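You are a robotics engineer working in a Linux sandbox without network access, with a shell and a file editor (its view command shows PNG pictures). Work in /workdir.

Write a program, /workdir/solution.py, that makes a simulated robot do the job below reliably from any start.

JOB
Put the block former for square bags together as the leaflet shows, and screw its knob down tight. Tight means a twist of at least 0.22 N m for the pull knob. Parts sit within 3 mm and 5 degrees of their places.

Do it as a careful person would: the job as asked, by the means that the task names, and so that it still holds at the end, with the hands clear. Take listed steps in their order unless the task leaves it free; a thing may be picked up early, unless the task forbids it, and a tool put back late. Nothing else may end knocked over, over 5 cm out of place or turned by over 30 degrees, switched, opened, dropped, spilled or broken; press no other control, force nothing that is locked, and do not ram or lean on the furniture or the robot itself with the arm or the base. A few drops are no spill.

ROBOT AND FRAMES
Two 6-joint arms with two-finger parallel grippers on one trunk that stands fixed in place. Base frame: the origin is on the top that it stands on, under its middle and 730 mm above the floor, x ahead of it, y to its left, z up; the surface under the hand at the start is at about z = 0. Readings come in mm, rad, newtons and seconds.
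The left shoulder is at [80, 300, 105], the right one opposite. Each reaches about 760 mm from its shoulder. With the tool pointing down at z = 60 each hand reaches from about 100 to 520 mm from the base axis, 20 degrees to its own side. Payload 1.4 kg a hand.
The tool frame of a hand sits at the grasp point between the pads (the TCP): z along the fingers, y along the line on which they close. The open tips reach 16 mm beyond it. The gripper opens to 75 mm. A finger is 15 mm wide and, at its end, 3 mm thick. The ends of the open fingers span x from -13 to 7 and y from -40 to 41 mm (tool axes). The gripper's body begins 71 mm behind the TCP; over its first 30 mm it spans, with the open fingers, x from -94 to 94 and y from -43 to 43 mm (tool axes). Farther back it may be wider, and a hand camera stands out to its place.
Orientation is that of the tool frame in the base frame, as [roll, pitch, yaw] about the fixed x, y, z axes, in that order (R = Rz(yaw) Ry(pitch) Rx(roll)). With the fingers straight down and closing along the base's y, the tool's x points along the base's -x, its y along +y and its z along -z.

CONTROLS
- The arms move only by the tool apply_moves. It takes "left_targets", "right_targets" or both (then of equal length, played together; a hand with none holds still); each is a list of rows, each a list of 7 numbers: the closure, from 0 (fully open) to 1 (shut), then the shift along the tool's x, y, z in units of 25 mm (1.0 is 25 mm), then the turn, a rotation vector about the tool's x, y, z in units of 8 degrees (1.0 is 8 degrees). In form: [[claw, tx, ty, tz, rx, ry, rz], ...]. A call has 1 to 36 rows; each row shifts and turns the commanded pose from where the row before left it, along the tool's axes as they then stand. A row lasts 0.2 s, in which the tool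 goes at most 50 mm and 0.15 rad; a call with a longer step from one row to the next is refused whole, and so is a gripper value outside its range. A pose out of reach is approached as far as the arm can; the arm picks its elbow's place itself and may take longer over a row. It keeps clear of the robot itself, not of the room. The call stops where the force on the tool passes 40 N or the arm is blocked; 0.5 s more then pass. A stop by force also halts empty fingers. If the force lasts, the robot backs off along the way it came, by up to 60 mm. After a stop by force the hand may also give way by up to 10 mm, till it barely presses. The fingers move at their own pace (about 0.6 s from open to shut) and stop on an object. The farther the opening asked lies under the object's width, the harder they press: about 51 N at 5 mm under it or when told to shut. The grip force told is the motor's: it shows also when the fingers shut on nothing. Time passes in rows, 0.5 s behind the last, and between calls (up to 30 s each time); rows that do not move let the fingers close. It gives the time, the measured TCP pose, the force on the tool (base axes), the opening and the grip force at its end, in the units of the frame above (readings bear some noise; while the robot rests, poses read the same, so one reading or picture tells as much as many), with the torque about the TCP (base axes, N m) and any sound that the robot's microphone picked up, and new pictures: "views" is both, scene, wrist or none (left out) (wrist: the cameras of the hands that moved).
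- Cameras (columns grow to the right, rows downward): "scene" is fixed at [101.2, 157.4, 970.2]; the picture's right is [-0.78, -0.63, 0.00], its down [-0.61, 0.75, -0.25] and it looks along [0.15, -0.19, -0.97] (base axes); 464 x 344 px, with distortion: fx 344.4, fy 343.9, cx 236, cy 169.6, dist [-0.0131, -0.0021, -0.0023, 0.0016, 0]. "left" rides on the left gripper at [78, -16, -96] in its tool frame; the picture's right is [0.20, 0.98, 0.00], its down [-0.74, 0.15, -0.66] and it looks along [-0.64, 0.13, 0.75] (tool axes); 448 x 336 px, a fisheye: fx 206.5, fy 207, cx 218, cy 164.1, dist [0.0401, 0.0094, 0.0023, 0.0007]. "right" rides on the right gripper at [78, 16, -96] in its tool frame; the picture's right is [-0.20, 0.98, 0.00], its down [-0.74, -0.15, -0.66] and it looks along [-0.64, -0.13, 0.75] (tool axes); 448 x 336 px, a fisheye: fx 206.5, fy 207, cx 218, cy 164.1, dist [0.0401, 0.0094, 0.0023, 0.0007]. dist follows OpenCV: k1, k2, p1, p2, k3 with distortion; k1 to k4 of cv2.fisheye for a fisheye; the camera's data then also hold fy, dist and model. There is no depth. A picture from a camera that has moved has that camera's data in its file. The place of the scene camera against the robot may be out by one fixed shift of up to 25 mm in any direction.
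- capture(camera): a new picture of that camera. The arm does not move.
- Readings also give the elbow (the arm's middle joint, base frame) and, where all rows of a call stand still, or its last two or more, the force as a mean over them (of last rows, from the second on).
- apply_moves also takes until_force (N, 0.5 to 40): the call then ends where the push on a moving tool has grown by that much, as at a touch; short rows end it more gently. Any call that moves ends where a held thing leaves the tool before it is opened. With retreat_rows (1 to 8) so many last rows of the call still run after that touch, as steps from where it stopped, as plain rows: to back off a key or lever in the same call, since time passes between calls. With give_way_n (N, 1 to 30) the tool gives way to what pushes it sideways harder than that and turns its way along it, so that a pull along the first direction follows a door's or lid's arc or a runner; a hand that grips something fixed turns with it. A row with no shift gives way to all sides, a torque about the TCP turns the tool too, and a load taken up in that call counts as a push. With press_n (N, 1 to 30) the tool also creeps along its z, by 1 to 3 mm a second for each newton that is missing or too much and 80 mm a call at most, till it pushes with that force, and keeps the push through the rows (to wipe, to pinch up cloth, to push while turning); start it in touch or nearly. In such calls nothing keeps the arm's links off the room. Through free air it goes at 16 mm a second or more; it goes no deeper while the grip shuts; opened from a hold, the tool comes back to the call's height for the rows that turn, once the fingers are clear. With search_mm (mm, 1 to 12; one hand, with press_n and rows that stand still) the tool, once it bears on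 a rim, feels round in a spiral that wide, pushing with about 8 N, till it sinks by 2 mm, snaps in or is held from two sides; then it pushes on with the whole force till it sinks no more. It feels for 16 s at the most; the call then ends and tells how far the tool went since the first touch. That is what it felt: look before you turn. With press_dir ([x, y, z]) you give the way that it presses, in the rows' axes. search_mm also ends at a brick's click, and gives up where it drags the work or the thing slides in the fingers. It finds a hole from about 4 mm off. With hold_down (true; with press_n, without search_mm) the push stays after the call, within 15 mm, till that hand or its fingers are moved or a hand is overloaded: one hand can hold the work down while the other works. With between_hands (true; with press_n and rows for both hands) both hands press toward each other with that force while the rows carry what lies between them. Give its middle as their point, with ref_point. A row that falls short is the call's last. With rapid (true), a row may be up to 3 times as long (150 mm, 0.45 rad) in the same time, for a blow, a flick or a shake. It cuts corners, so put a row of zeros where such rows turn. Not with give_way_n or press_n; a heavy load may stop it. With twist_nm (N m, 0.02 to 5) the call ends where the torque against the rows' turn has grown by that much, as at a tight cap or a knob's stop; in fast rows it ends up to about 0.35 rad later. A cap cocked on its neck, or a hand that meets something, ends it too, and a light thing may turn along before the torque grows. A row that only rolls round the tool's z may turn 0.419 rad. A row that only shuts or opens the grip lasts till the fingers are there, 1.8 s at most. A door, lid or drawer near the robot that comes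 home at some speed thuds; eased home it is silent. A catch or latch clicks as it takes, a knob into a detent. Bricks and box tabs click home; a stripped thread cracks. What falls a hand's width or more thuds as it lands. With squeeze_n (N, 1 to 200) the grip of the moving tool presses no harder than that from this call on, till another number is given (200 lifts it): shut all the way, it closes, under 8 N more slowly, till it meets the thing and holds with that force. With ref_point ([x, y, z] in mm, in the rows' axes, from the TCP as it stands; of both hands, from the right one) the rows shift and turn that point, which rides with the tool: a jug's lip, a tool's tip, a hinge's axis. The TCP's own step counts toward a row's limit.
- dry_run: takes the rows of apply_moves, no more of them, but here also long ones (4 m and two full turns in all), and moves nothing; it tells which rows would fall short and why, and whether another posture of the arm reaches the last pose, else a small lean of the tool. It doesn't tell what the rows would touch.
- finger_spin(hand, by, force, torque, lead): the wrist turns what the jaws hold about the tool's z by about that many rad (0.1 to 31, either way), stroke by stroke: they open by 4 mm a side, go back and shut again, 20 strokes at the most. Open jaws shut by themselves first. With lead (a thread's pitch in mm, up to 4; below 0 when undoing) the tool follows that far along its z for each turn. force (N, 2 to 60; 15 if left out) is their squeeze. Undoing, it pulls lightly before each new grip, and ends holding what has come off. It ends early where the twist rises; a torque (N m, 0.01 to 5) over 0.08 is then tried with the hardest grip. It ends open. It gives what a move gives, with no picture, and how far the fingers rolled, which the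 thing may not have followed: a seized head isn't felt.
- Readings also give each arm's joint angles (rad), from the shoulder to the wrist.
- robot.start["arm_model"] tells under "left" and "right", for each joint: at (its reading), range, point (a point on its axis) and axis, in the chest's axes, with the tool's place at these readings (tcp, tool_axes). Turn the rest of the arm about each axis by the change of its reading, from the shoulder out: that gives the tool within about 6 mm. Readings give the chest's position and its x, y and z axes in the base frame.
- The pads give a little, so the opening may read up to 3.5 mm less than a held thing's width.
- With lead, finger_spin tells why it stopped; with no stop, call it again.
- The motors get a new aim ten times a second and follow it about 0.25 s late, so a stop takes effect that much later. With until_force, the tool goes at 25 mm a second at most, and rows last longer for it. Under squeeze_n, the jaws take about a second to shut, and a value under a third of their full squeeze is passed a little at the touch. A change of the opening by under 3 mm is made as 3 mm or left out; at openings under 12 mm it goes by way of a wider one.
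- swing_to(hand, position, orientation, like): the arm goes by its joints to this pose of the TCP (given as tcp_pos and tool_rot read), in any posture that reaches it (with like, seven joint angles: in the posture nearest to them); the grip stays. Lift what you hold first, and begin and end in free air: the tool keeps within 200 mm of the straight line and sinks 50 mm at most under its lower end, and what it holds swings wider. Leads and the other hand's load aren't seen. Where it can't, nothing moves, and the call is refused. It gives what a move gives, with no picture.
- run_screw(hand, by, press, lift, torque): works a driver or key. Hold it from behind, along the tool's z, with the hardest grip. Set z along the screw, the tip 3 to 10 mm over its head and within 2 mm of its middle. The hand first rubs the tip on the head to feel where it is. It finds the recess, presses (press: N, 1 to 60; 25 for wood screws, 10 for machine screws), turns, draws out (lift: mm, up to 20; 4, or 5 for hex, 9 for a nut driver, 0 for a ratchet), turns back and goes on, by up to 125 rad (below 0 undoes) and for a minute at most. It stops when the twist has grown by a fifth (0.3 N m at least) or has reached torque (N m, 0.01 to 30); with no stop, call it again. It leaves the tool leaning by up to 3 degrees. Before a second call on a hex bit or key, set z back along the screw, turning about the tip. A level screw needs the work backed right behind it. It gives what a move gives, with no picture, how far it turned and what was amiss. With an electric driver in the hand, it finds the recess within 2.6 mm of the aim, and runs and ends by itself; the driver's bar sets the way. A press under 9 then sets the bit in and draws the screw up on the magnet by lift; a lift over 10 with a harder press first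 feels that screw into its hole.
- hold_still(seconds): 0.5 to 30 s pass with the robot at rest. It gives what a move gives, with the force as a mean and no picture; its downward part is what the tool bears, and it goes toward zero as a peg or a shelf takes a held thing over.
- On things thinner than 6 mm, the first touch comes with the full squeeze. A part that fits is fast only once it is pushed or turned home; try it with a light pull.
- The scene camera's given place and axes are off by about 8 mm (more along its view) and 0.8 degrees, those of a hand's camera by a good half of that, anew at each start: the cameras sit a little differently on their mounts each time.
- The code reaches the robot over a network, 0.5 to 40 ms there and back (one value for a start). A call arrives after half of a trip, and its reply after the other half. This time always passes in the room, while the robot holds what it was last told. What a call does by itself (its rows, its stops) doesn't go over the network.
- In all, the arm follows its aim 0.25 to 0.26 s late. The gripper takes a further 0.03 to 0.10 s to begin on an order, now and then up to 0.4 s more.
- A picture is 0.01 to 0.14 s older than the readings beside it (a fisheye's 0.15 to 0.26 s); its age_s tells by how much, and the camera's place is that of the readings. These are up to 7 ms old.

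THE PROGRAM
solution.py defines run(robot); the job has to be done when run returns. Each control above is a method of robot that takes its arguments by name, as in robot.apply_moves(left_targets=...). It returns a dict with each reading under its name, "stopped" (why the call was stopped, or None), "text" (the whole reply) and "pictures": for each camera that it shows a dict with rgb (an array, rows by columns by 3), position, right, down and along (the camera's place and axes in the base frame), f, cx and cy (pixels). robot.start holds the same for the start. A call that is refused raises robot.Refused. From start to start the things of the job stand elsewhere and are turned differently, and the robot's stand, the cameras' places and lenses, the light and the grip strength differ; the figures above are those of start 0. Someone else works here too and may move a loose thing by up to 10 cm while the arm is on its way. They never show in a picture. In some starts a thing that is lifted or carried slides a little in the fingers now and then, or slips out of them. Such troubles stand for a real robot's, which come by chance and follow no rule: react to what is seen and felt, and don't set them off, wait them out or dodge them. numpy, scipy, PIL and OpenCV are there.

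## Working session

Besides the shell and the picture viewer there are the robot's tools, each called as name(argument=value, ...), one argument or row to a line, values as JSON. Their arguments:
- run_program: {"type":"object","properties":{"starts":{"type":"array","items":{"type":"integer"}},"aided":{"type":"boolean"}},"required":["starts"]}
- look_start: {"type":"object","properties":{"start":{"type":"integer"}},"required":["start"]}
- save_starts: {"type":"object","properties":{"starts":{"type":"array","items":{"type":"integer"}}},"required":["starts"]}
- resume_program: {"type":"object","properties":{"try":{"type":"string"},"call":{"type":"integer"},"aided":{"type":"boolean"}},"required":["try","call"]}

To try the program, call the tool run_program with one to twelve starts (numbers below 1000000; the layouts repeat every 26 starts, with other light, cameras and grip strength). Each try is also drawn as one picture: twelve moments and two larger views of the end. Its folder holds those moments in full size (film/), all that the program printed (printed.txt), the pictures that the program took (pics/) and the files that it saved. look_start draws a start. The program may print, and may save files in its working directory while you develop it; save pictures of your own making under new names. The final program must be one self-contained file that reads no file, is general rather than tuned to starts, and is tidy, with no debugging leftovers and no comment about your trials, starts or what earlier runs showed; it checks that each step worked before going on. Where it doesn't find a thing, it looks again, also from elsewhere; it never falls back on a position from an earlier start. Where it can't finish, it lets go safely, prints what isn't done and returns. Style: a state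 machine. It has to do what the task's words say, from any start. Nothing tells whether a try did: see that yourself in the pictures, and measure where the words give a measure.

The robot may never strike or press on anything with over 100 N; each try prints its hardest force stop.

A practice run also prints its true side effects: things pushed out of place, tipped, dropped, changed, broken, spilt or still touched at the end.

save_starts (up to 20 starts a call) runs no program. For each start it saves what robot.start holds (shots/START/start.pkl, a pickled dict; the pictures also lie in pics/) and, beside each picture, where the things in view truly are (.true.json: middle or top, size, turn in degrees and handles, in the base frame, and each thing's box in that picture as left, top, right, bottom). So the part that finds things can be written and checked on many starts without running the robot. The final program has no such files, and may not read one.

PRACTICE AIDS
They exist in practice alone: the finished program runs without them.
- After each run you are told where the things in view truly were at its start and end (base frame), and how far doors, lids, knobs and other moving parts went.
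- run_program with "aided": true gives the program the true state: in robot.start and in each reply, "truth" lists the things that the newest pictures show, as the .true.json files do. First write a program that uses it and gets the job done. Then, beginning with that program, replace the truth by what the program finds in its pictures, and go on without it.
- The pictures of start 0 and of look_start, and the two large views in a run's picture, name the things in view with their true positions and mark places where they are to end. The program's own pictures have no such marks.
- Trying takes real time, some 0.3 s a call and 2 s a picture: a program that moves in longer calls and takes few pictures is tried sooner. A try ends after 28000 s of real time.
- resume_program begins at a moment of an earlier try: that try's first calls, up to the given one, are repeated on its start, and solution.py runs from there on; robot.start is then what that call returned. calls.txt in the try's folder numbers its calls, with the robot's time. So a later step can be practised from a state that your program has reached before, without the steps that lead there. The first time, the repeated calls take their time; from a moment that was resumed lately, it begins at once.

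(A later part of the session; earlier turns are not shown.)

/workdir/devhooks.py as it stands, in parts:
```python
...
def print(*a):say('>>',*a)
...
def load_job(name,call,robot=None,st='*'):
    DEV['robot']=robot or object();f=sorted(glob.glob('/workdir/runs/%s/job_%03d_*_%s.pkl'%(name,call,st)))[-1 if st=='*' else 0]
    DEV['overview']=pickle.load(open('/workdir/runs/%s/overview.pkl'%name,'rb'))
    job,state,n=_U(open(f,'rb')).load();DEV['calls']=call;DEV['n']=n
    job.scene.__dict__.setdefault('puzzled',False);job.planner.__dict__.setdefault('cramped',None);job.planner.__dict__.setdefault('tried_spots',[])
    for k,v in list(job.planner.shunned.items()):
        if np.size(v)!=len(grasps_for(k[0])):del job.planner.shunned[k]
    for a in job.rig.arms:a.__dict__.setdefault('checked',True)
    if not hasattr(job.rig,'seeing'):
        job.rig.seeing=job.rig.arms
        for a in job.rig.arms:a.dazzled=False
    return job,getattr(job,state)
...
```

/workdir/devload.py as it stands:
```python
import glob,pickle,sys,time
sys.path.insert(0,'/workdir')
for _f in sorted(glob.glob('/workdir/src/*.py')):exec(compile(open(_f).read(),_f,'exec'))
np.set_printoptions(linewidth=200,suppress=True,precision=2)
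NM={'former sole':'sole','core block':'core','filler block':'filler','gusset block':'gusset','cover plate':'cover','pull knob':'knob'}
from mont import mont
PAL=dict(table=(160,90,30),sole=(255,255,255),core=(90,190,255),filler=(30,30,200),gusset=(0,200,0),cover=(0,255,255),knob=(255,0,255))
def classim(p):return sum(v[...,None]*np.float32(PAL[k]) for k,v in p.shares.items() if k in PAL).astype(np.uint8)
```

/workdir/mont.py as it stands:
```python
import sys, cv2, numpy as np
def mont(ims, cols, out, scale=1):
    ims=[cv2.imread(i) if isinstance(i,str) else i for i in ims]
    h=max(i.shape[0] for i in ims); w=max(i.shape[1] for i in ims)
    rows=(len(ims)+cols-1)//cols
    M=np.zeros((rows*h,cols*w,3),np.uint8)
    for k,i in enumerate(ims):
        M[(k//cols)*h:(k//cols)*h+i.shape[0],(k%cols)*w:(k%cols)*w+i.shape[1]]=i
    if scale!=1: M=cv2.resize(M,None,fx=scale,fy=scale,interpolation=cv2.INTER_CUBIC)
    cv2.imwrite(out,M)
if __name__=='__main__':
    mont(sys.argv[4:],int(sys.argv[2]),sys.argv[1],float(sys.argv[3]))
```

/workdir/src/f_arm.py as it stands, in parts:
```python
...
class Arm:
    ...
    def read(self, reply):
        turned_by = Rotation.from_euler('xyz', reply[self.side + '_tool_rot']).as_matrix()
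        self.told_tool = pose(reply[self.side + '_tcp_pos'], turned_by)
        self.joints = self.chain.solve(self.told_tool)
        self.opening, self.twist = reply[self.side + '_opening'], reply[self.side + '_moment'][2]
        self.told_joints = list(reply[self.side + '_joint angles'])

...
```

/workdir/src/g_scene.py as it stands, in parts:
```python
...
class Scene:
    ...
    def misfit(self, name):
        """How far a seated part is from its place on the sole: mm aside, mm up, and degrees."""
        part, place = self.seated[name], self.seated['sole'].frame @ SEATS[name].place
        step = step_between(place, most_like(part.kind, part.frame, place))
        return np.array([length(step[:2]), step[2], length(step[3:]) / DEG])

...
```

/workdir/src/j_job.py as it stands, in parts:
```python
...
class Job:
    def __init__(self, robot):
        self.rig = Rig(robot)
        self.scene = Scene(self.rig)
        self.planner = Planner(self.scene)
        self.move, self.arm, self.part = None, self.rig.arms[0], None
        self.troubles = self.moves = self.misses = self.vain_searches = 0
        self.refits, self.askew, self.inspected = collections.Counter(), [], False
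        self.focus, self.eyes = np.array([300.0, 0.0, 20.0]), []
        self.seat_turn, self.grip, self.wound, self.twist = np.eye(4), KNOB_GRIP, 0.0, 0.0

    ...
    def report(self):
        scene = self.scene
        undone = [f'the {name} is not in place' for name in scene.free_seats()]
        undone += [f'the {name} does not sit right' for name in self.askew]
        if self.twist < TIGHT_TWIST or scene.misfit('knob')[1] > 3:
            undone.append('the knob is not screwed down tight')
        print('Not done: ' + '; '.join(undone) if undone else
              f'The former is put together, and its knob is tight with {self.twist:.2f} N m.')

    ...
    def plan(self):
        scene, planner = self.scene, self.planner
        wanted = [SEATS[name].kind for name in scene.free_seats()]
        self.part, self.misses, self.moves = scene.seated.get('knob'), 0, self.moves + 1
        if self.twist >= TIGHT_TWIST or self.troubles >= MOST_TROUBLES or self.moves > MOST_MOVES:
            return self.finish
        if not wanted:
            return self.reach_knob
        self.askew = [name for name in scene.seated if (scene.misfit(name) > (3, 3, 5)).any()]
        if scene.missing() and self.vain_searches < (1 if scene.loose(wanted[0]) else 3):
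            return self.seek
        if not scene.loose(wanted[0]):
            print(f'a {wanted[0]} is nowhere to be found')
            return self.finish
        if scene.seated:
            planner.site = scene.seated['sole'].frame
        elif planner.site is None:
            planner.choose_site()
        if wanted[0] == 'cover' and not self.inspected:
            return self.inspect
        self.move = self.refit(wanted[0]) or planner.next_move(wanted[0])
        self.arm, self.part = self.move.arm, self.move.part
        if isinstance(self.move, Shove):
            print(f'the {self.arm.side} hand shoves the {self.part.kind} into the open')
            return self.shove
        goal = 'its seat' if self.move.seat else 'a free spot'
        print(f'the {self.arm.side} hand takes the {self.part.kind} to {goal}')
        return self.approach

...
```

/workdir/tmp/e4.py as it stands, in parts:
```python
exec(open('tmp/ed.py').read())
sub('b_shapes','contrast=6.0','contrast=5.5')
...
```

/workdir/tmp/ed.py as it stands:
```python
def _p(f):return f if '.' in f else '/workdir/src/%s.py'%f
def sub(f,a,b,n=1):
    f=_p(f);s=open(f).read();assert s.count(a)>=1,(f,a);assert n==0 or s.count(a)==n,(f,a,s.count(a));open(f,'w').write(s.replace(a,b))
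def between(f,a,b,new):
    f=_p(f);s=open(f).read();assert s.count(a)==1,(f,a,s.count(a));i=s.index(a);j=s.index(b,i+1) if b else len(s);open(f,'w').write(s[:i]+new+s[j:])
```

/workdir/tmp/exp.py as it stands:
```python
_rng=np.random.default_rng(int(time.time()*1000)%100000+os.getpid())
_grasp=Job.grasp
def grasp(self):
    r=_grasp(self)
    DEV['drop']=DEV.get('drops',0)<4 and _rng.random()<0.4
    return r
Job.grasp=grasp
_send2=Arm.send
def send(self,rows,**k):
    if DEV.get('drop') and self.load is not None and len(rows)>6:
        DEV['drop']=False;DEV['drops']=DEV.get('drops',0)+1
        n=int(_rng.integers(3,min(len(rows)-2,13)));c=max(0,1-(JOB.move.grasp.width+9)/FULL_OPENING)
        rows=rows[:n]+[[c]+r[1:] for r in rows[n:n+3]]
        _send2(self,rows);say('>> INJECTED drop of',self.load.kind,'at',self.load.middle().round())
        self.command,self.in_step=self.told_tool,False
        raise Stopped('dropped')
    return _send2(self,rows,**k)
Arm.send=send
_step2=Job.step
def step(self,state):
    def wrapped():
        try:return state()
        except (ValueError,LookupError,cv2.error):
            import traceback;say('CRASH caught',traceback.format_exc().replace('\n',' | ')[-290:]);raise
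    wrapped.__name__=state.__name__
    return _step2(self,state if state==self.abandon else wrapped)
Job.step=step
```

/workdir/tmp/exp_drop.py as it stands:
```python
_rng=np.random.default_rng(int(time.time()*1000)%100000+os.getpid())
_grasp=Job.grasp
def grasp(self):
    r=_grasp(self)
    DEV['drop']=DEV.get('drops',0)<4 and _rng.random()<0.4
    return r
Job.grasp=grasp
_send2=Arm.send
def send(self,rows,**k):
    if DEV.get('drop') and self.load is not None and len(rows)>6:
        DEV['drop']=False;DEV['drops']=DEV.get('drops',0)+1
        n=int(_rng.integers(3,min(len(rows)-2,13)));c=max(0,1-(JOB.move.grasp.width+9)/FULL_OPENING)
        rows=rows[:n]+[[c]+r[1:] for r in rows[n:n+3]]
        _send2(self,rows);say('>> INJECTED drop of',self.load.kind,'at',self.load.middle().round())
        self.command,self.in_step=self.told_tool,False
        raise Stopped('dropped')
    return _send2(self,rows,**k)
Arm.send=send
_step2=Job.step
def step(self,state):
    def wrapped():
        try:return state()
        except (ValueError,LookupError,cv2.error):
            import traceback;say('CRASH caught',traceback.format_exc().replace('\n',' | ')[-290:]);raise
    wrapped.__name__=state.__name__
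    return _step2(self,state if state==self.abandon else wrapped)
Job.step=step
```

View /workdir/runs/048_start175/film.png

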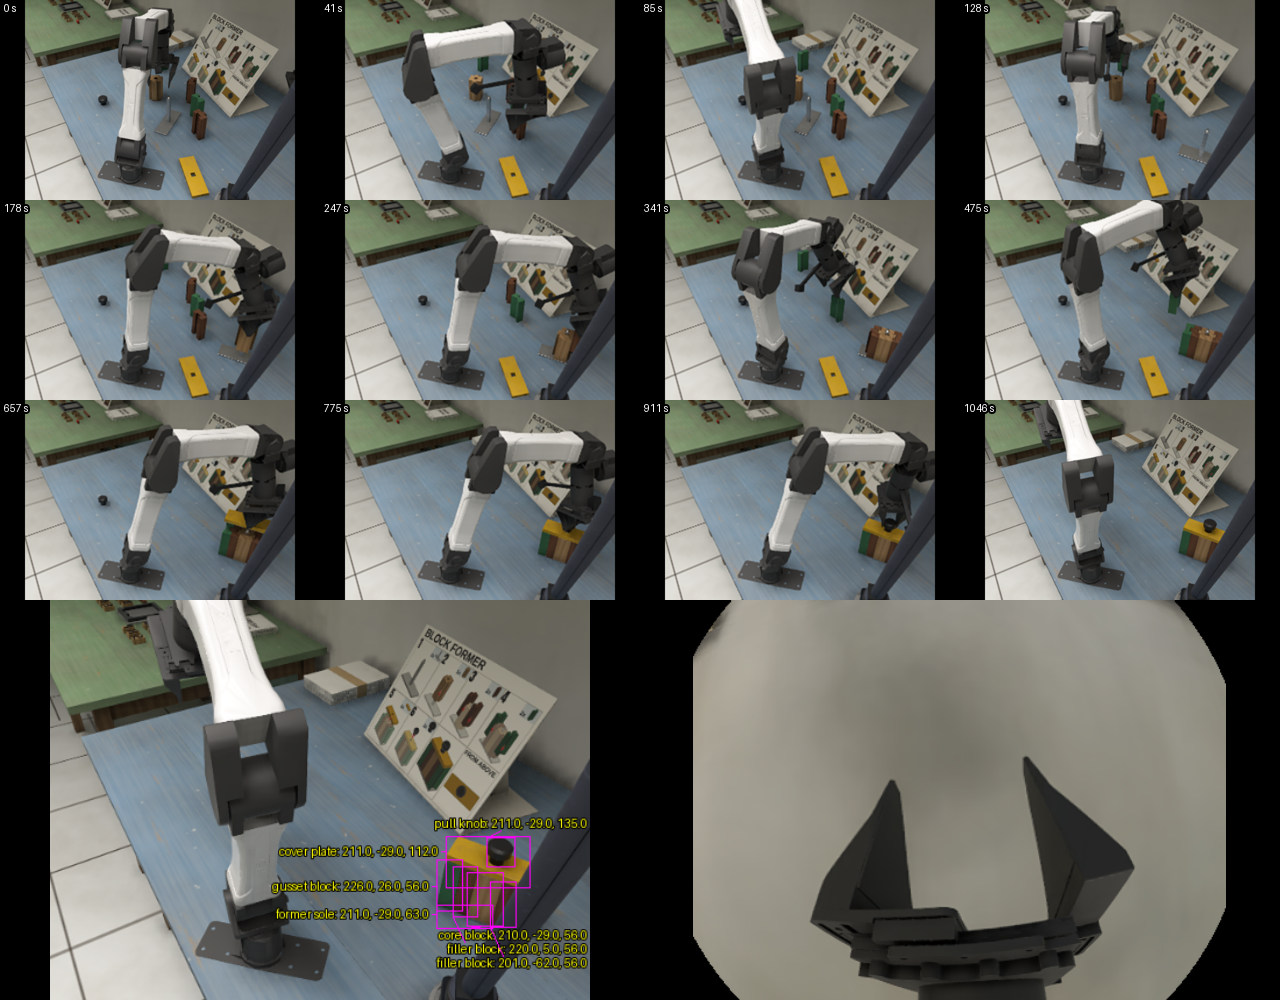

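```bash
cd /workdir; cp solution.py tmp/solution_v3.py; cat tmp/ends.py | head -40; ls runs/048_start175; ls runs/048_start175/pics | wc -l; cat runs/048_start175/printed.txt | head -20
```

```text
import pickle,glob,sys,numpy as np
NM={'former sole':'sole','core block':'core','filler block':'filler','gusset block':'gusset','cover plate':'cover','pull knob':'knob'}
def rel(truth):
    s=[t for t in truth if t['name']=='former sole']
    if not s:return ''
    s=s[0];a=np.radians(s['yaw']);R=np.array([[np.cos(a),np.sin(a)],[-np.sin(a),np.cos(a)]]);out=[]
    for t in truth:
        if t['name'] in NM and t is not s:
            d=R@(np.array(t['centre'][:2])-s['centre'][:2])
            if abs(d[0])<75 and abs(d[1])<15 and t['centre'][2]>53:out.append((d[0],'%s(%.0f,%.0f,%.0f|%.0f)'%(NM[t['name']][:3],d[0],d[1],t['centre'][2],(t['yaw']-s['yaw']+90)%180-90)))
    return ' '.join(o[1] for o in sorted(out))
if __name__=='__main__':
  for d in sys.argv[1:]:
    print(d);last=None
    for f in sorted(glob.glob(d+'/look_*.pkl')):
        L=pickle.load(open(f,'rb'))
        if any(p[2] for p in L['parts']):continue
        r=rel(L['truth'] or [])
        if r and r.count('(')!=last:print('  ',f[-7:-4],r);last=r.count('(')
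calls.txt
film
film.png
pics
printed.txt
solution.py
238
the left hand takes the sole to its seat
the left hand takes the core to its seat
the left hand takes the filler to its seat
the left hand takes the filler to its seat
the left hand takes the gusset to its seat
the left hand takes the gusset to a free spot
the left hand takes the gusset to a free spot
the left hand takes the gusset to a free spot
the left hand takes the gusset to its seat
bring: the former is not seen where it should be
the left hand takes the cover to a free spot
the right hand takes the gusset to its seat
the left hand takes the cover to its seat
the left hand takes the knob to its seat
Not done: the second gusset does not sit right
```

```bash
cd /workdir; cp tmp/dev_stub.py solution.py; : > tmp/exp.py; cat solution.py
```

```text
exec(open('/workdir/devload.py').read())
exec(open('/workdir/devhooks.py').read())
exec(open('/workdir/tmp/exp.py').read())
```

run_program(
  starts=[175,183],
  aided=true,
)

```text
start 175: the program ran to its end; ended at 967 s after 541 calls; force stops 0; side effects: none; picture: runs/049_start175/film.png
truly, at the start (base frame, mm): former sole middle [319.0, 239.0, 63.0], turned -12.0 degrees; core block middle [461.0, 322.0, 50.0], turned 179.0 degrees; filler block middle [478.0, 178.0, 50.0], turned 82.0 degrees; gusset block middle [697.0, 346.0, 50.0], turned -127.0 degrees; filler block middle [280.0, 119.0, 50.0], turned -51.0 degrees; gusset block middle [368.0, 139.0, 50.0], turned 131.0 degrees; cover plate middle [95.0, 115.0, 6.0], turned 26.0 degrees; pull knob middle [369.0, 525.0, 18.0], turned 68.0 degrees; leaflet middle [622.0, 56.0, 133.0], turned -144.0 degrees
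truly, at the end (base frame, mm): former sole middle [210.0, -30.0, 63.0], turned -106.0 degrees; core block middle [209.0, -29.0, 56.0], turned 74.0 degrees; filler block middle [218.0, 4.0, 56.0], turned 74.0 degrees; gusset block middle [193.0, -83.0, 56.0], turned -106.0 degrees; filler block middle [199.0, -63.0, 56.0], turned -106.0 degrees; gusset block middle [224.0, 25.0, 56.0], turned 74.0 degrees; cover plate middle [209.0, -30.0, 112.0], turned 74.0 degrees; pull knob middle [210.0, -30.0, 135.0], turned -131.0 degrees

start 183: the program ran to its end; ended at 1137 s after 634 calls; force stops 0; side effects: none; picture: runs/049_start183/film.png
truly, at the start (base frame, mm): former sole middle [173.0, 105.0, 63.0], turned 174.0 degrees; core block middle [401.0, 120.0, 50.0], turned 24.0 degrees; filler block middle [403.0, 223.0, 50.0], turned 172.0 degrees; gusset block middle [279.0, -47.0, 50.0], turned 28.0 degrees; filler block middle [319.0, -398.0, 50.0], turned 147.0 degrees; gusset block middle [477.0, -175.0, 50.0], turned -38.0 degrees; cover plate middle [140.0, -147.0, 6.0], turned 70.0 degrees; banded white bag stack middle [660.0, 510.0, 19.0], turned 2.0 degrees; leaflet middle [649.0, -30.0, 133.0], turned -91.0 degrees
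truly, at the end (base frame, mm): former sole middle [152.0, 43.0, 63.0], turned 84.0 degrees; core block middle [152.0, 44.0, 56.0], turned -96.0 degrees; filler block middle [156.0, 79.0, 56.0], turned 84.0 degrees; gusset block middle [145.0, -12.0, 56.0], turned -96.0 degrees; filler block middle [148.0, 9.0, 56.0], turned -96.0 degrees; gusset block middle [158.0, 100.0, 56.0], turned 84.0 degrees; cover plate middle [152.0, 43.0, 112.0], turned -96.0 degrees; pull knob middle [152.0, 43.0, 135.0], turned -179.0 degrees
```

```bash
cd /workdir; grep '>>\|MISFIT' runs/049_start175/log.txt | cut -c1-260; grep '>>\|REACH\|inserted' runs/049_start183/log.txt | cut -c1-200
```

```text
[37 t75] >> the left hand takes the sole to its seat
[61 t114]   MISFIT  | TRUE 
[61 t114] >> the left hand takes the core to its seat
[110 t193]   MISFIT ccor[0.2, 0.9, 0.5] | TRUE cor(0,0,56|1)
[110 t193] >> the left hand takes the filler to its seat
[155 t259]   MISFIT ccor[0.1, 0.9, 0.2] ffil[0.3, 0.2, 0.5] | TRUE cor(-1,-0,56|0) fil(34,0,56|0)
[155 t259] >> the left hand takes the filler to its seat
[199 t326]   MISFIT ccor[0.5, 0.7, 0.1] ffil[0.8, 0.1, 0.4] sfil[0.3, -0.1, 0.8] | TRUE fil(-35,-0,56|1) cor(0,0,56|1) fil(36,1,56|2)
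[199 t326] >> the left hand takes the gusset to its seat
[241 t390]   MISFIT ccor[0.3, 0.8, 0.2] ffil[0.6, 0.1, 0.5] sfil[0.3, 0.3, 0.2] sgus[0.5, 0.3, 0.2] | TRUE gus(-55,-1,56|1) fil(-34,-1,56|1) cor(1,-1,56|1) fil(36,1,56|1)
[241 t390] >> the left hand takes the gusset to a free spot
[244 t400] >> the left hand takes the gusset to a free spot
[247 t404] >> the left hand takes the gusset to a free spot
[271 t440]   MISFIT ccor[0.3, 0.7, 0.2] ffil[0.5, 0.1, 0.4] sfil[0.3, 0.3, 0.2] sgus[0.4, 0.2, 0.2] | TRUE gus(-55,-1,56|1) fil(-34,-1,56|1) cor(1,-1,56|1) fil(36,1,56|1)
[271 t440] >> the right hand takes the gusset to its seat
[317 t519]   MISFIT ccor[0.2, 0.6, 0.3] ffil[0.3, 0.2, 0.5] sfil[0.4, 0.3, 0.3] sgus[0.5, 0.2, 0.4] fgus[1.0, 0.1, 0.5] | TRUE gus(-56,-2,56|1) fil(-35,-1,56|1) cor(0,-1,56|1) fil(35,-1,56|1) gus(56,0,56|1)
[321 t526]   MISFIT ccor[0.3, 0.5, 0.5] ffil[0.2, 0.1, 0.4] sfil[0.6, 0.1, 1.0] sgus[1.1, 0.1, 0.7] fgus[0.6, -0.0, 0.5] | TRUE gus(-56,-2,56|1) fil(-35,-1,56|1) cor(0,-1,56|1) fil(35,-1,56|1) gus(56,0,56|1)
[321 t526] >> the left hand takes the cover to its seat
[362 t595]   MISFIT ccor[0.1, 0.5, 0.2] ffil[0.3, 0.1, 0.1] sfil[0.1, 0.1, 0.3] sgus[0.1, 0.0, 0.5] fgus[0.6, 0.0, 0.2] ccov[0.8, -0.4, 0.0] | TRUE gus(-56,-2,56|1) fil(-35,-1,56|1) cov(0,0,112|2) cor(0,-1,56|1) fil(35,-1,56|1) gus(56,0,56|1)
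[362 t595] >> the left hand takes the knob to its seat
[367 t607] >> the left hand takes the knob to its seat
[531 t962]   MISFIT ccor[0.1, 0.4, 0.2] ffil[0.3, 0.4, 0.2] sfil[0.5, -0.0, 0.2] sgus[1.0, -0.2, 0.2] fgus[0.8, 0.3, 0.1] ccov[0.4, -0.5, 0.2] kkno[1.8, -1.1, 0.9] | TRUE gus(-57,-2,56|0) fil(-35,-2,56|0) cor(-1,-1,56|0) kno(0,0,135|-25) cov(0,-1,112|0) fil(35
[532 t967] >> The former is put together, and its knob is tight with 0.46 N m.
[39 t83] >> the left hand takes the sole to its seat
[63 t123] >> the left hand takes the core to its seat
[106 t189]   inserted core left 2.1 misses 0
[110 t194] >> the left hand takes the filler to its seat
[146 t247]   inserted filler left 1.6 misses 0
[150 t252] >> the right hand takes the filler to its seat
[199 t337]   inserted filler left 1.2 misses 0
[203 t342] >> the right hand takes the gusset to its seat
[240 t399]   inserted gusset left 1.4 misses 0
[244 t404] >> the left hand takes the gusset to its seat
[260 t440] >> bring: the left arm stopped: stopped in row 24 (left hand): the held thing left the tool; the commanded pose is now the measured one
[262 t441] >> the gusset has slipped out of the hand
[267 t448] >> the right hand takes the gusset to a free spot
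[292 t506] >> the right hand takes the gusset to its seat
[319 t552]   inserted gusset left 100.8 misses 0
[352 t602]   inserted gusset left 0.7 misses 1
[360 t614] >> the left hand takes the cover to a free spot
[370 t639] REACH ["left hand out of reach, approached as far as the arm can: row 2 (row 2: the arm would meet the robot's body; short by 3.0 mm and 0.0 rad)"]
[370 t639] >> grasp: the left arm stopped: out of reach
[376 t646] >> the left hand takes the cover to a free spot
[400 t682] >> the right hand takes the cover to its seat
[414 t711] >> grasp: the right arm stopped: stopped in row 4 (right hand): the held thing left the tool; the commanded pose is now the measured one
[416 t712] >> the cover has slipped out of the hand
[422 t728] >> the left hand takes the cover to its seat
[456 t780]   inserted cover left 0.9 misses 0
[460 t785] >> the left hand takes the knob to its seat
[621 t1137] >> The former is put together, and its knob is tight with 0.47 N m.
```

```bash
cd /workdir; head -c 900 runs/048_start175/calls.txt; echo; ls runs/048_start175/pics | head -8; cat runs/048_start175/pics/$(ls runs/048_start175/pics | grep json | sed -n 20p) | head -c 700; echo; grep -n 'wrist' runs/048_start175/calls.txt | awk -F'[: ]' '{printf "%s ", $2$3}' | head -c 1500
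```

```text
1 4.4 s apply_moves
2 7.8 s apply_moves
3 8.7 s apply_moves
4 9.4 s apply_moves
5 11.4 s apply_moves
6 12.2 s apply_moves
7 14.2 s apply_moves
8 15.3 s apply_moves
9 16.0 s apply_moves
10 18.0 s apply_moves
11 18.7 s apply_moves
12 20.8 s apply_moves
13 31.0 s swing_to
14 33.4 s apply_moves
15 34.2 s swing_to
16 36.4 s apply_moves
17 37.1 s apply_moves
18 41.4 s apply_moves
19 42.1 s apply_moves
20 47.6 s apply_moves
21 48.3 s apply_moves
22 50.5 s apply_moves
23 51.3 s apply_moves
24 54.9 s apply_moves
25 55.6 s apply_moves
26 58.2 s apply_moves
27 58.9 s apply_moves
28 62.5 s apply_moves
29 63.2 s apply_moves
30 66.5 s apply_moves
31 67.2 s apply_moves
32 70.9 s apply_moves
33 71.7 s apply_moves
34 73.8 s apply_moves
35 74.6 s apply_moves
36 76.8 s apply_moves
37 77.5 s apply_moves
38 80.9 s apply_moves
39 81.7 s apply_moves
40 85.1 s apply_moves
41 88.1 s apply_moves
42 88.8 s apply_m
000_left.json
000_left.png
000_right.json
000_right.png
000_scene.json
000_scene.png
005_left.json
005_left.png
{"position": [181.6, 255.7, 202.3], "right": [0.0631, 0.9928, -0.101], "down": [0.4271, 0.0647, 0.9019], "along": [0.9019, -0.1002, -0.42], "f": 206.5, "cx": 218.0, "cy": 164.1, "fy": 207.0, "dist": [0.0401, 0.0094, 0.0023, 0.0007], "model": "fisheye", "age_s": 0.225}
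```

```bash
cd /workdir; python3 - <<'EOF'
import glob,os
T={int(l.split()[0]):float(l.split()[1]) for l in open('runs/048_start175/calls.txt')}
fs=sorted(glob.glob('runs/048_start175/pics/*.png'))
print([(os.path.basename(f)[:5],T.get(int(os.path.basename(f)[:3]),0)) for f in fs if 420<T.get(int(os.path.basename(f)[:3]),0)<720])
EOF
```

```text
[('267_l', 423.3), ('281_l', 450.4), ('285_l', 455.1), ('289_l', 460.5), ('292_l', 464.6), ('295_l', 476.5), ('299_l', 481.0), ('308_l', 494.0), ('310_l', 496.8), ('318_l', 514.1), ('322_l', 518.6), ('326_l', 530.0), ('334_l', 539.7), ('338_l', 552.5), ('340_l', 555.2), ('344_l', 559.9), ('352_l', 572.9), ('356_l', 577.1), ('360_l', 584.0), ('368_l', 595.3), ('371_l', 599.3), ('379_l', 609.3), ('383_r', 615.8), ('387_r', 628.6), ('396_r', 639.2), ('398_r', 642.3), ('400_r', 644.2), ('406_r', 656.9), ('408_r', 660.3), ('422_r', 681.4), ('426_r', 687.1), ('428_r', 695.1), ('430_r', 696.9), ('435_l', 702.9), ('439_l', 708.0)]
```

```bash
cd /workdir; P=runs/048_start175/pics; python3 mont.py tmp/m.png 4 0.75 $P/308_left.png $P/310_left.png $P/318_left.png $P/322_left.png $P/326_left.png $P/334_left.png $P/338_left.png $P/340_left.png $P/344_left.png $P/352_left.png $P/356_left.png $P/360_left.png
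```

```text
(no output)
```

View /workdir/tmp/m.png

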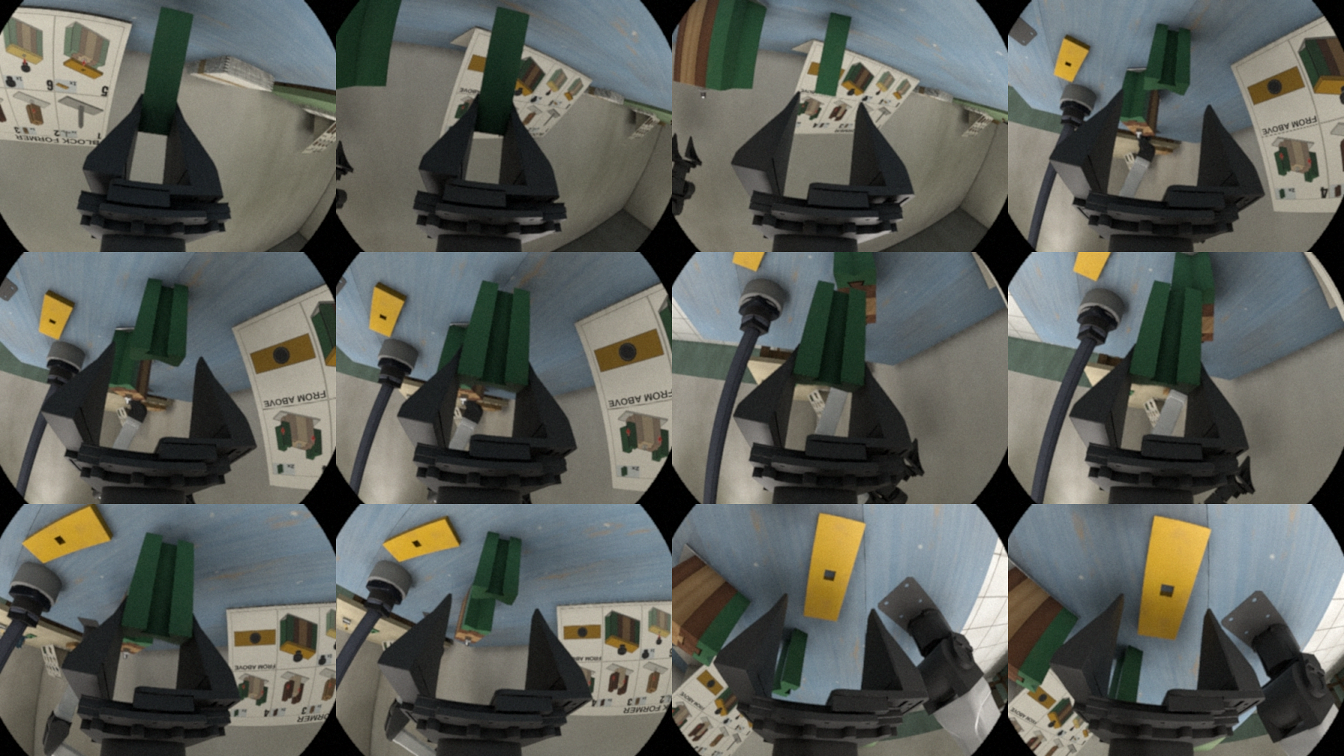

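```bash
cd /workdir; python3 - <<'EOF'
exec(open('tmp/ed.py').read())
sub('j_job',"collections.Counter(), [], False","collections.Counter(), {}, False")
sub('j_job',"""        self.askew = [name for name in scene.seated if (scene.misfit(name) > (3, 3, 5)).any()]
""","""        for name in ['cover'] if 'cover' in scene.seated else scene.seated:
            self.askew[name] = (scene.misfit(name) > (3, 3, 5)).any()
""")
sub('j_job',"for name in self.askew]","for name in scene.seated if self.askew.get(name)]")
sub('devhooks.py',"job.scene.__dict__.setdefault('puzzled',False);","job.askew=dict(job.askew or {});job.scene.__dict__.setdefault('puzzled',False);")
EOF
cp tmp/exp_drop.py tmp/exp.py; cat tmp/sm.py; df -h /workdir | tail -1; du -sh runs
```

```text
import sys,re,glob
for run in sorted(sum([glob.glob('/workdir/runs/%s*'%a) for a in sys.argv[1:]],[])):
    out=[];n=0;miss=0;tight=0
    for l in open(run+'/log.txt'):
        l=l.rstrip();m=re.match(r'\[(\d+) t\d+\] +(.*)',l)
        if not m:out.append(l[:150]);continue
        c,t=m[1],m[2]
        if t.startswith('>> the') and 'takes' in t:
            w=t.split();out.append('%s:%s%s%s'%(c,w[2][0],w[6][:3].upper(),'' if 'seat' in t else '~'))
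        elif 'INJECTED' in t:out.append('DROP')
        elif ': dropped' in t or 'has slipped out' in t:pass
        elif 'held thing left' in t and t.startswith('>>'):out.append('SLIP')
        elif t.startswith('>>'):out.append('\n   %s %s'%(c,t[3:130].replace('the commanded pose is now the measured one','')))
        elif t.startswith('REPLY') and 'thud' not in t and 'torque grew' not in t and 'held thing left' not in t:out.append('\n   %s %s'%(c,t[:140]))
        elif t.startswith(('REACH','CRASH')):out.append('\n   %s %s'%(c,t[:300]))
        elif t=='STATE try_again':out.append('miss')
        elif t=='STATE tighten':out.append('T')
        elif t=='STATE wind':n+=1
        elif t.startswith(('STATE seek','STATE reach_knob','STATE put_away','STATE abandon')):out.append(t[6:])
        elif t.startswith('real'):out.append('(%s, %d strokes)'%(t,n))
    print('==',run.split('/')[-1],' '.join(out))
/dev/vda        252G   19G   63G  23% /
17G	runs
```

run_program(
  starts=[187,188,189,190,191,193,194,195,196,197,198,199],
  aided=true,
)

```text
start 187: the program ran to its end; ended at 1146 s after 625 calls; force stops 0; side effects: bf cheek1 was dropped, not set down; bf filler0 was dropped, not set down; bf plate was dropped, not set down; picture: runs/050_start187/film.png
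truly, at the start (base frame, mm): former sole middle [394.0, 232.0, 63.0], turned 166.0 degrees; core block middle [512.0, 483.0, 50.0], turned -18.0 degrees; filler block middle [397.0, 457.0, 50.0], turned -154.0 degrees; gusset block middle [309.0, 93.0, 50.0], turned -106.0 degrees; filler block middle [13.0, 136.0, 50.0], turned -71.0 degrees; gusset block middle [215.0, 1.0, 50.0], turned 39.0 degrees; cover plate middle [190.0, 214.0, 6.0], turned 16.0 degrees; pull knob middle [535.0, 240.0, 18.0], turned -104.0 degrees; leaflet middle [538.0, -15.0, 133.0], turned -141.0 degrees
truly, at the end (base frame, mm): former sole middle [184.0, 12.0, 63.0], turned 79.0 degrees; core block middle [184.0, 12.0, 56.0], turned -103.0 degrees; filler block middle [191.0, 46.0, 56.0], turned 77.0 degrees; gusset block middle [171.0, -44.0, 56.0], turned -103.0 degrees; filler block middle [176.0, -23.0, 56.0], turned -103.0 degrees; gusset block middle [196.0, 66.0, 56.0], turned 77.0 degrees; cover plate middle [184.0, 11.0, 112.0], turned -102.0 degrees; pull knob middle [184.0, 12.0, 135.0], turned 37.0 degrees

start 188: the program ran to its end; ended at 1648 s after 875 calls; force stops 0; side effects: bf filler1 was dropped, not set down; bf core was dropped, not set down; picture: runs/050_start188/film.png
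truly, at the start (base frame, mm): former sole middle [276.0, 100.0, 63.0], turned -83.0 degrees; core block middle [219.0, 271.0, 50.0], turned 22.0 degrees; filler block middle [478.0, 319.0, 50.0], turned -157.0 degrees; gusset block middle [380.0, 10.0, 50.0], turned 9.0 degrees; filler block middle [291.0, -207.0, 50.0], turned -86.0 degrees; gusset block middle [361.0, -324.0, 50.0], turned -7.0 degrees; cover plate middle [180.0, -85.0, 6.0], turned -131.0 degrees; pull knob middle [204.0, 92.0, 18.0], turned -8.0 degrees; banded white bag stack middle [660.0, 510.0, 19.0], turned 2.0 degrees; leaflet middle [653.0, -20.0, 133.0], turned -89.0 degrees
truly, at the end (base frame, mm): former sole middle [235.0, -46.0, 63.0], turned -79.0 degrees; core block middle [235.0, -45.0, 56.0], turned -80.0 degrees; filler block middle [230.0, -11.0, 56.0], turned 99.0 degrees; gusset block middle [245.0, -101.0, 56.0], turned -80.0 degrees; filler block middle [241.0, -80.0, 56.0], turned -80.0 degrees; gusset block middle [226.0, 10.0, 56.0], turned 99.0 degrees; cover plate middle [235.0, -46.0, 112.0], turned -80.0 degrees; pull knob middle [235.0, -46.0, 135.0], turned -52.0 degrees

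start 189: the program ran to its end; ended at 1385 s after 728 calls; force stops 0; side effects: none; picture: runs/050_start189/film.png
truly, at the start (base frame, mm): former sole middle [468.0, -24.0, 63.0], turned -80.0 degrees; core block middle [208.0, 310.0, 50.0], turned 36.0 degrees; filler block middle [278.0, 200.0, 50.0], turned -82.0 degrees; gusset block middle [331.0, -170.0, 50.0], turned 162.0 degrees; filler block middle [297.0, -75.0, 50.0], turned 6.0 degrees; gusset block middle [167.0, -16.0, 50.0], turned 28.0 degrees; cover plate middle [236.0, -224.0, 6.0], turned 64.0 degrees; pull knob middle [350.0, 60.0, 18.0], turned 111.0 degrees; banded white bag stack middle [660.0, 510.0, 19.0], turned 2.0 degrees; leaflet middle [636.0, -9.0, 133.0], turned -88.0 degrees
truly, at the end (base frame, mm): former sole middle [231.0, 73.0, 63.0], turned -61.0 degrees; core block middle [231.0, 73.0, 56.0], turned -61.0 degrees; filler block middle [214.0, 104.0, 56.0], turned 118.0 degrees; gusset block middle [259.0, 23.0, 56.0], turned -61.0 degrees; filler block middle [248.0, 42.0, 56.0], turned -61.0 degrees; gusset block middle [205.0, 123.0, 56.0], turned 118.0 degrees; cover plate middle [230.0, 73.0, 112.0], turned 119.0 degrees; pull knob middle [231.0, 73.0, 135.0], turned -54.0 degrees

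start 190: the program ran to its end; ended at 1475 s after 750 calls; force stops 0; side effects: none; picture: runs/050_start190/film.png
truly, at the start (base frame, mm): former sole middle [311.0, 169.0, 63.0], turned 148.0 degrees; core block middle [74.0, 123.0, 50.0], turned -160.0 degrees; filler block middle [405.0, -31.0, 50.0], turned -62.0 degrees; gusset block middle [414.0, 219.0, 50.0], turned -179.0 degrees; filler block middle [266.0, -17.0, 50.0], turned -141.0 degrees; gusset block middle [224.0, -322.0, 50.0], turned 55.0 degrees; cover plate middle [228.0, -205.0, 6.0], turned 19.0 degrees; pull knob middle [478.0, 91.0, 18.0], turned 22.0 degrees; banded white bag stack middle [660.0, 510.0, 19.0], turned 2.0 degrees; leaflet middle [646.0, -29.0, 133.0], turned -91.0 degrees
truly, at the end (base frame, mm): former sole middle [172.0, -15.0, 63.0], turned -92.0 degrees; core block middle [173.0, -15.0, 56.0], turned -93.0 degrees; filler block middle [172.0, -50.0, 56.0], turned -93.0 degrees; gusset block middle [175.0, 42.0, 56.0], turned 87.0 degrees; filler block middle [174.0, 20.0, 56.0], turned 87.0 degrees; gusset block middle [171.0, -71.0, 56.0], turned -93.0 degrees; cover plate middle [173.0, -15.0, 112.0], turned 88.0 degrees; pull knob middle [172.0, -15.0, 135.0], turned -167.0 degrees

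start 191: the program ran to its end; ended at 1410 s after 732 calls; force stops 0; side effects: none; picture: runs/050_start191/film.png
truly, at the start (base frame, mm): former sole middle [225.0, -62.0, 63.0], turned -135.0 degrees; core block middle [484.0, -51.0, 50.0], turned 151.0 degrees; filler block middle [467.0, 209.0, 50.0], turned 36.0 degrees; gusset block middle [170.0, -210.0, 50.0], turned 179.0 degrees; filler block middle [276.0, -182.0, 50.0], turned -83.0 degrees; gusset block middle [321.0, -369.0, 50.0], turned 93.0 degrees; cover plate middle [391.0, -184.0, 6.0], turned -55.0 degrees; pull knob middle [381.0, 38.0, 18.0], turned 141.0 degrees; leaflet middle [652.0, -202.0, 133.0], turned -95.0 degrees; banded white bag stack middle [660.0, 410.0, 19.0], turned 2.0 degrees
truly, at the end (base frame, mm): former sole middle [205.0, -3.0, 63.0], turned -114.0 degrees; core block middle [204.0, -3.0, 56.0], turned -114.0 degrees; filler block middle [190.0, -35.0, 56.0], turned -114.0 degrees; gusset block middle [181.0, -55.0, 56.0], turned -114.0 degrees; filler block middle [218.0, 29.0, 56.0], turned 66.0 degrees; gusset block middle [227.0, 48.0, 56.0], turned 67.0 degrees; cover plate middle [205.0, -3.0, 112.0], turned 66.0 degrees; pull knob middle [205.0, -3.0, 135.0], turned 79.0 degrees

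start 193: the program ran to its end; ended at 1320 s after 693 calls; force stops 0; side effects: none; picture: runs/050_start193/film.png
truly, at the start (base frame, mm): former sole middle [309.0, 120.0, 63.0], turned 24.0 degrees; core block middle [259.0, 245.0, 50.0], turned -177.0 degrees; filler block middle [350.0, 259.0, 50.0], turned -50.0 degrees; gusset block middle [430.0, 12.0, 50.0], turned -45.0 degrees; filler block middle [523.0, -271.0, 50.0], turned -45.0 degrees; gusset block middle [336.0, 19.0, 50.0], turned 10.0 degrees; cover plate middle [146.0, -135.0, 6.0], turned 164.0 degrees; pull knob middle [160.0, 315.0, 18.0], turned 104.0 degrees; leaflet middle [625.0, 25.0, 133.0], turned -88.0 degrees; banded white bag stack middle [660.0, 610.0, 19.0], turned 2.0 degrees
truly, at the end (base frame, mm): former sole middle [215.0, 14.0, 63.0], turned 85.0 degrees; core block middle [216.0, 13.0, 56.0], turned 86.0 degrees; filler block middle [213.0, -22.0, 56.0], turned -94.0 degrees; gusset block middle [211.0, -43.0, 56.0], turned -94.0 degrees; filler block middle [219.0, 48.0, 56.0], turned 86.0 degrees; gusset block middle [220.0, 69.0, 56.0], turned 86.0 degrees; cover plate middle [216.0, 13.0, 112.0], turned 85.0 degrees; pull knob middle [215.0, 14.0, 135.0], turned -139.0 degrees

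start 194: the program ran to its end; ended at 800 s after 257 calls; force stops 0; side effects: none; picture: runs/050_start194/film.png
truly, at the start (base frame, mm): former sole middle [332.0, 498.0, 63.0], turned 119.0 degrees; core block middle [338.0, 153.0, 50.0], turned 17.0 degrees; filler block middle [538.0, 319.0, 50.0], turned 16.0 degrees; gusset block middle [373.0, 239.0, 50.0], turned -52.0 degrees; filler block middle [254.0, 48.0, 50.0], turned -129.0 degrees; gusset block middle [428.0, 116.0, 50.0], turned -172.0 degrees; cover plate middle [232.0, 304.0, 6.0], turned 110.0 degrees; pull knob middle [421.0, 307.0, 18.0], turned 83.0 degrees; leaflet middle [609.0, 39.0, 133.0], turned -131.0 degrees
truly, at the end (base frame, mm): former sole middle [160.0, -55.0, 63.0], turned -90.0 degrees; core block middle [160.0, -55.0, 56.0], turned -91.0 degrees; filler block middle [580.0, 190.0, 19.0], turned -53.0 degrees; gusset block middle [373.0, 239.0, 50.0], turned -52.0 degrees; filler block middle [160.0, -90.0, 56.0], turned -91.0 degrees; gusset block middle [428.0, 116.0, 50.0], turned -172.0 degrees; cover plate middle [232.0, 304.0, 6.0], turned 110.0 degrees; pull knob middle [421.0, 307.0, 18.0], turned 83.0 degrees

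start 195: the program ran to its end; ended at 1509 s after 798 calls; force stops 0; side effects: bf filler0 was dropped, not set down; bf core was dropped, not set down; bf cheek0 was dropped, not set down; picture: runs/050_start195/film.png
truly, at the start (base frame, mm): former sole middle [224.0, 202.0, 63.0], turned -9.0 degrees; core block middle [229.0, 64.0, 50.0], turned 8.0 degrees; filler block middle [227.0, -70.0, 50.0], turned 60.0 degrees; gusset block middle [309.0, 352.0, 50.0], turned 0.0 degrees; filler block middle [324.0, 13.0, 50.0], turned -16.0 degrees; gusset block middle [207.0, -225.0, 50.0], turned 83.0 degrees; cover plate middle [396.0, -210.0, 6.0], turned -142.0 degrees; pull knob middle [454.0, 173.0, 18.0], turned 53.0 degrees; leaflet middle [653.0, -45.0, 133.0], turned -93.0 degrees; banded white bag stack middle [660.0, 510.0, 19.0], turned 2.0 degrees
truly, at the end (base frame, mm): former sole middle [144.0, 49.0, 63.0], turned -94.0 degrees; core block middle [144.0, 49.0, 56.0], turned 86.0 degrees; filler block middle [147.0, 84.0, 56.0], turned 86.0 degrees; gusset block middle [141.0, -8.0, 56.0], turned -93.0 degrees; filler block middle [142.0, 14.0, 56.0], turned -94.0 degrees; gusset block middle [149.0, 105.0, 56.0], turned 86.0 degrees; cover plate middle [144.0, 49.0, 112.0], turned -94.0 degrees; pull knob middle [144.0, 49.0, 135.0], turned 173.0 degrees

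start 196: the program ran to its end; ended at 1280 s after 671 calls; force stops 0; side effects: none; picture: runs/050_start196/film.png
truly, at the start (base frame, mm): former sole middle [461.0, 54.0, 63.0], turned 147.0 degrees; core block middle [180.0, 87.0, 50.0], turned -122.0 degrees; filler block middle [319.0, 144.0, 50.0], turned 142.0 degrees; gusset block middle [315.0, 341.0, 50.0], turned -117.0 degrees; filler block middle [201.0, -15.0, 50.0], turned 45.0 degrees; gusset block middle [198.0, -145.0, 50.0], turned 153.0 degrees; cover plate middle [319.0, -147.0, 6.0], turned 43.0 degrees; pull knob middle [531.0, 214.0, 18.0], turned 10.0 degrees; leaflet middle [482.0, -241.0, 133.0], turned -134.0 degrees
truly, at the end (base frame, mm): former sole middle [319.0, 36.0, 63.0], turned 94.0 degrees; core block middle [319.0, 35.0, 56.0], turned -85.0 degrees; filler block middle [323.0, 0.0, 56.0], turned -85.0 degrees; gusset block middle [314.0, 91.0, 56.0], turned 95.0 degrees; filler block middle [316.0, 70.0, 56.0], turned 95.0 degrees; gusset block middle [325.0, -21.0, 56.0], turned -85.0 degrees; cover plate middle [319.0, 36.0, 112.0], turned 95.0 degrees; pull knob middle [319.0, 36.0, 135.0], turned -161.0 degrees; leaflet middle [482.0, -241.0, 133.0], turned -134.0 degrees

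start 197: the program ran to its end; ended at 921 s after 504 calls; force stops 0; side effects: none; picture: runs/050_start197/film.png
truly, at the start (base frame, mm): former sole middle [393.0, 11.0, 63.0], turned -53.0 degrees; core block middle [220.0, 221.0, 50.0], turned -160.0 degrees; filler block middle [362.0, 155.0, 50.0], turned 90.0 degrees; gusset block middle [283.0, 72.0, 50.0], turned 6.0 degrees; filler block middle [259.0, -192.0, 50.0], turned 166.0 degrees; gusset block middle [220.0, -56.0, 50.0], turned 16.0 degrees; cover plate middle [399.0, -174.0, 6.0], turned 81.0 degrees; pull knob middle [327.0, 227.0, 18.0], turned 77.0 degrees; leaflet middle [594.0, 53.0, 133.0], turned -87.0 degrees; banded white bag stack middle [610.0, 560.0, 19.0], turned 2.0 degrees
truly, at the end (base frame, mm): former sole middle [159.0, 69.0, 63.0], turned -110.0 degrees; core block middle [159.0, 69.0, 56.0], turned 69.0 degrees; filler block middle [171.0, 102.0, 56.0], turned 69.0 degrees; gusset block middle [140.0, 17.0, 56.0], turned -111.0 degrees; filler block middle [147.0, 36.0, 56.0], turned -111.0 degrees; gusset block middle [178.0, 122.0, 56.0], turned 70.0 degrees; cover plate middle [159.0, 69.0, 112.0], turned 69.0 degrees; pull knob middle [159.0, 69.0, 135.0], turned -97.0 degrees

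start 198: the program ran to its end; ended at 1302 s after 689 calls; force stops 0; side effects: none; picture: runs/050_start198/film.png
truly, at the start (base frame, mm): former sole middle [545.0, 316.0, 63.0], turned 36.0 degrees; core block middle [485.0, 432.0, 50.0], turned 74.0 degrees; filler block middle [281.0, 232.0, 50.0], turned 32.0 degrees; gusset block middle [398.0, 287.0, 50.0], turned 102.0 degrees; filler block middle [364.0, -24.0, 50.0], turned 107.0 degrees; gusset block middle [275.0, 112.0, 50.0], turned 80.0 degrees; cover plate middle [111.0, -159.0, 6.0], turned -64.0 degrees; pull knob middle [470.0, -27.0, 18.0], turned -45.0 degrees; leaflet middle [597.0, -132.0, 133.0], turned -133.0 degrees
truly, at the end (base frame, mm): former sole middle [212.0, -24.0, 63.0], turned -60.0 degrees; core block middle [213.0, -24.0, 56.0], turned -59.0 degrees; filler block middle [231.0, -54.0, 56.0], turned -59.0 degrees; gusset block middle [184.0, 24.0, 56.0], turned 121.0 degrees; filler block middle [195.0, 6.0, 56.0], turned 121.0 degrees; gusset block middle [242.0, -72.0, 56.0], turned -59.0 degrees; cover plate middle [111.0, -159.0, 6.0], turned -64.0 degrees; pull knob middle [470.0, -27.0, 18.0], turned -45.0 degrees

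start 199: the program ran to its end; ended at 3561 s after 1132 calls; force stops 0; side effects: bf sole was dropped, not set down; bf cheek1 was dropped, not set down; picture: runs/050_start199/film.png
truly, at the start (base frame, mm): former sole middle [466.0, 254.0, 63.0], turned 25.0 degrees; core block middle [307.0, 192.0, 50.0], turned 180.0 degrees; filler block middle [581.0, 317.0, 50.0], turned 112.0 degrees; gusset block middle [485.0, 85.0, 50.0], turned 41.0 degrees; filler block middle [385.0, 122.0, 50.0], turned 135.0 degrees; gusset block middle [128.0, -38.0, 50.0], turned -108.0 degrees; cover plate middle [142.0, 56.0, 6.0], turned -46.0 degrees; pull knob middle [399.0, 356.0, 18.0], turned 113.0 degrees; leaflet middle [598.0, -34.0, 133.0], turned -139.0 degrees
truly, at the end (base frame, mm): former sole middle [283.0, 47.0, 63.0], turned 118.0 degrees; core block middle [283.0, 47.0, 56.0], turned 119.0 degrees; filler block middle [301.0, 16.0, 56.0], turned -60.0 degrees; gusset block middle [311.0, -3.0, 56.0], turned -60.0 degrees; filler block middle [266.0, 78.0, 56.0], turned 119.0 degrees; gusset block middle [256.0, 97.0, 56.0], turned 119.0 degrees; cover plate middle [283.0, 47.0, 112.0], turned -62.0 degrees; pull knob middle [283.0, 47.0, 135.0], turned 14.0 degrees
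```

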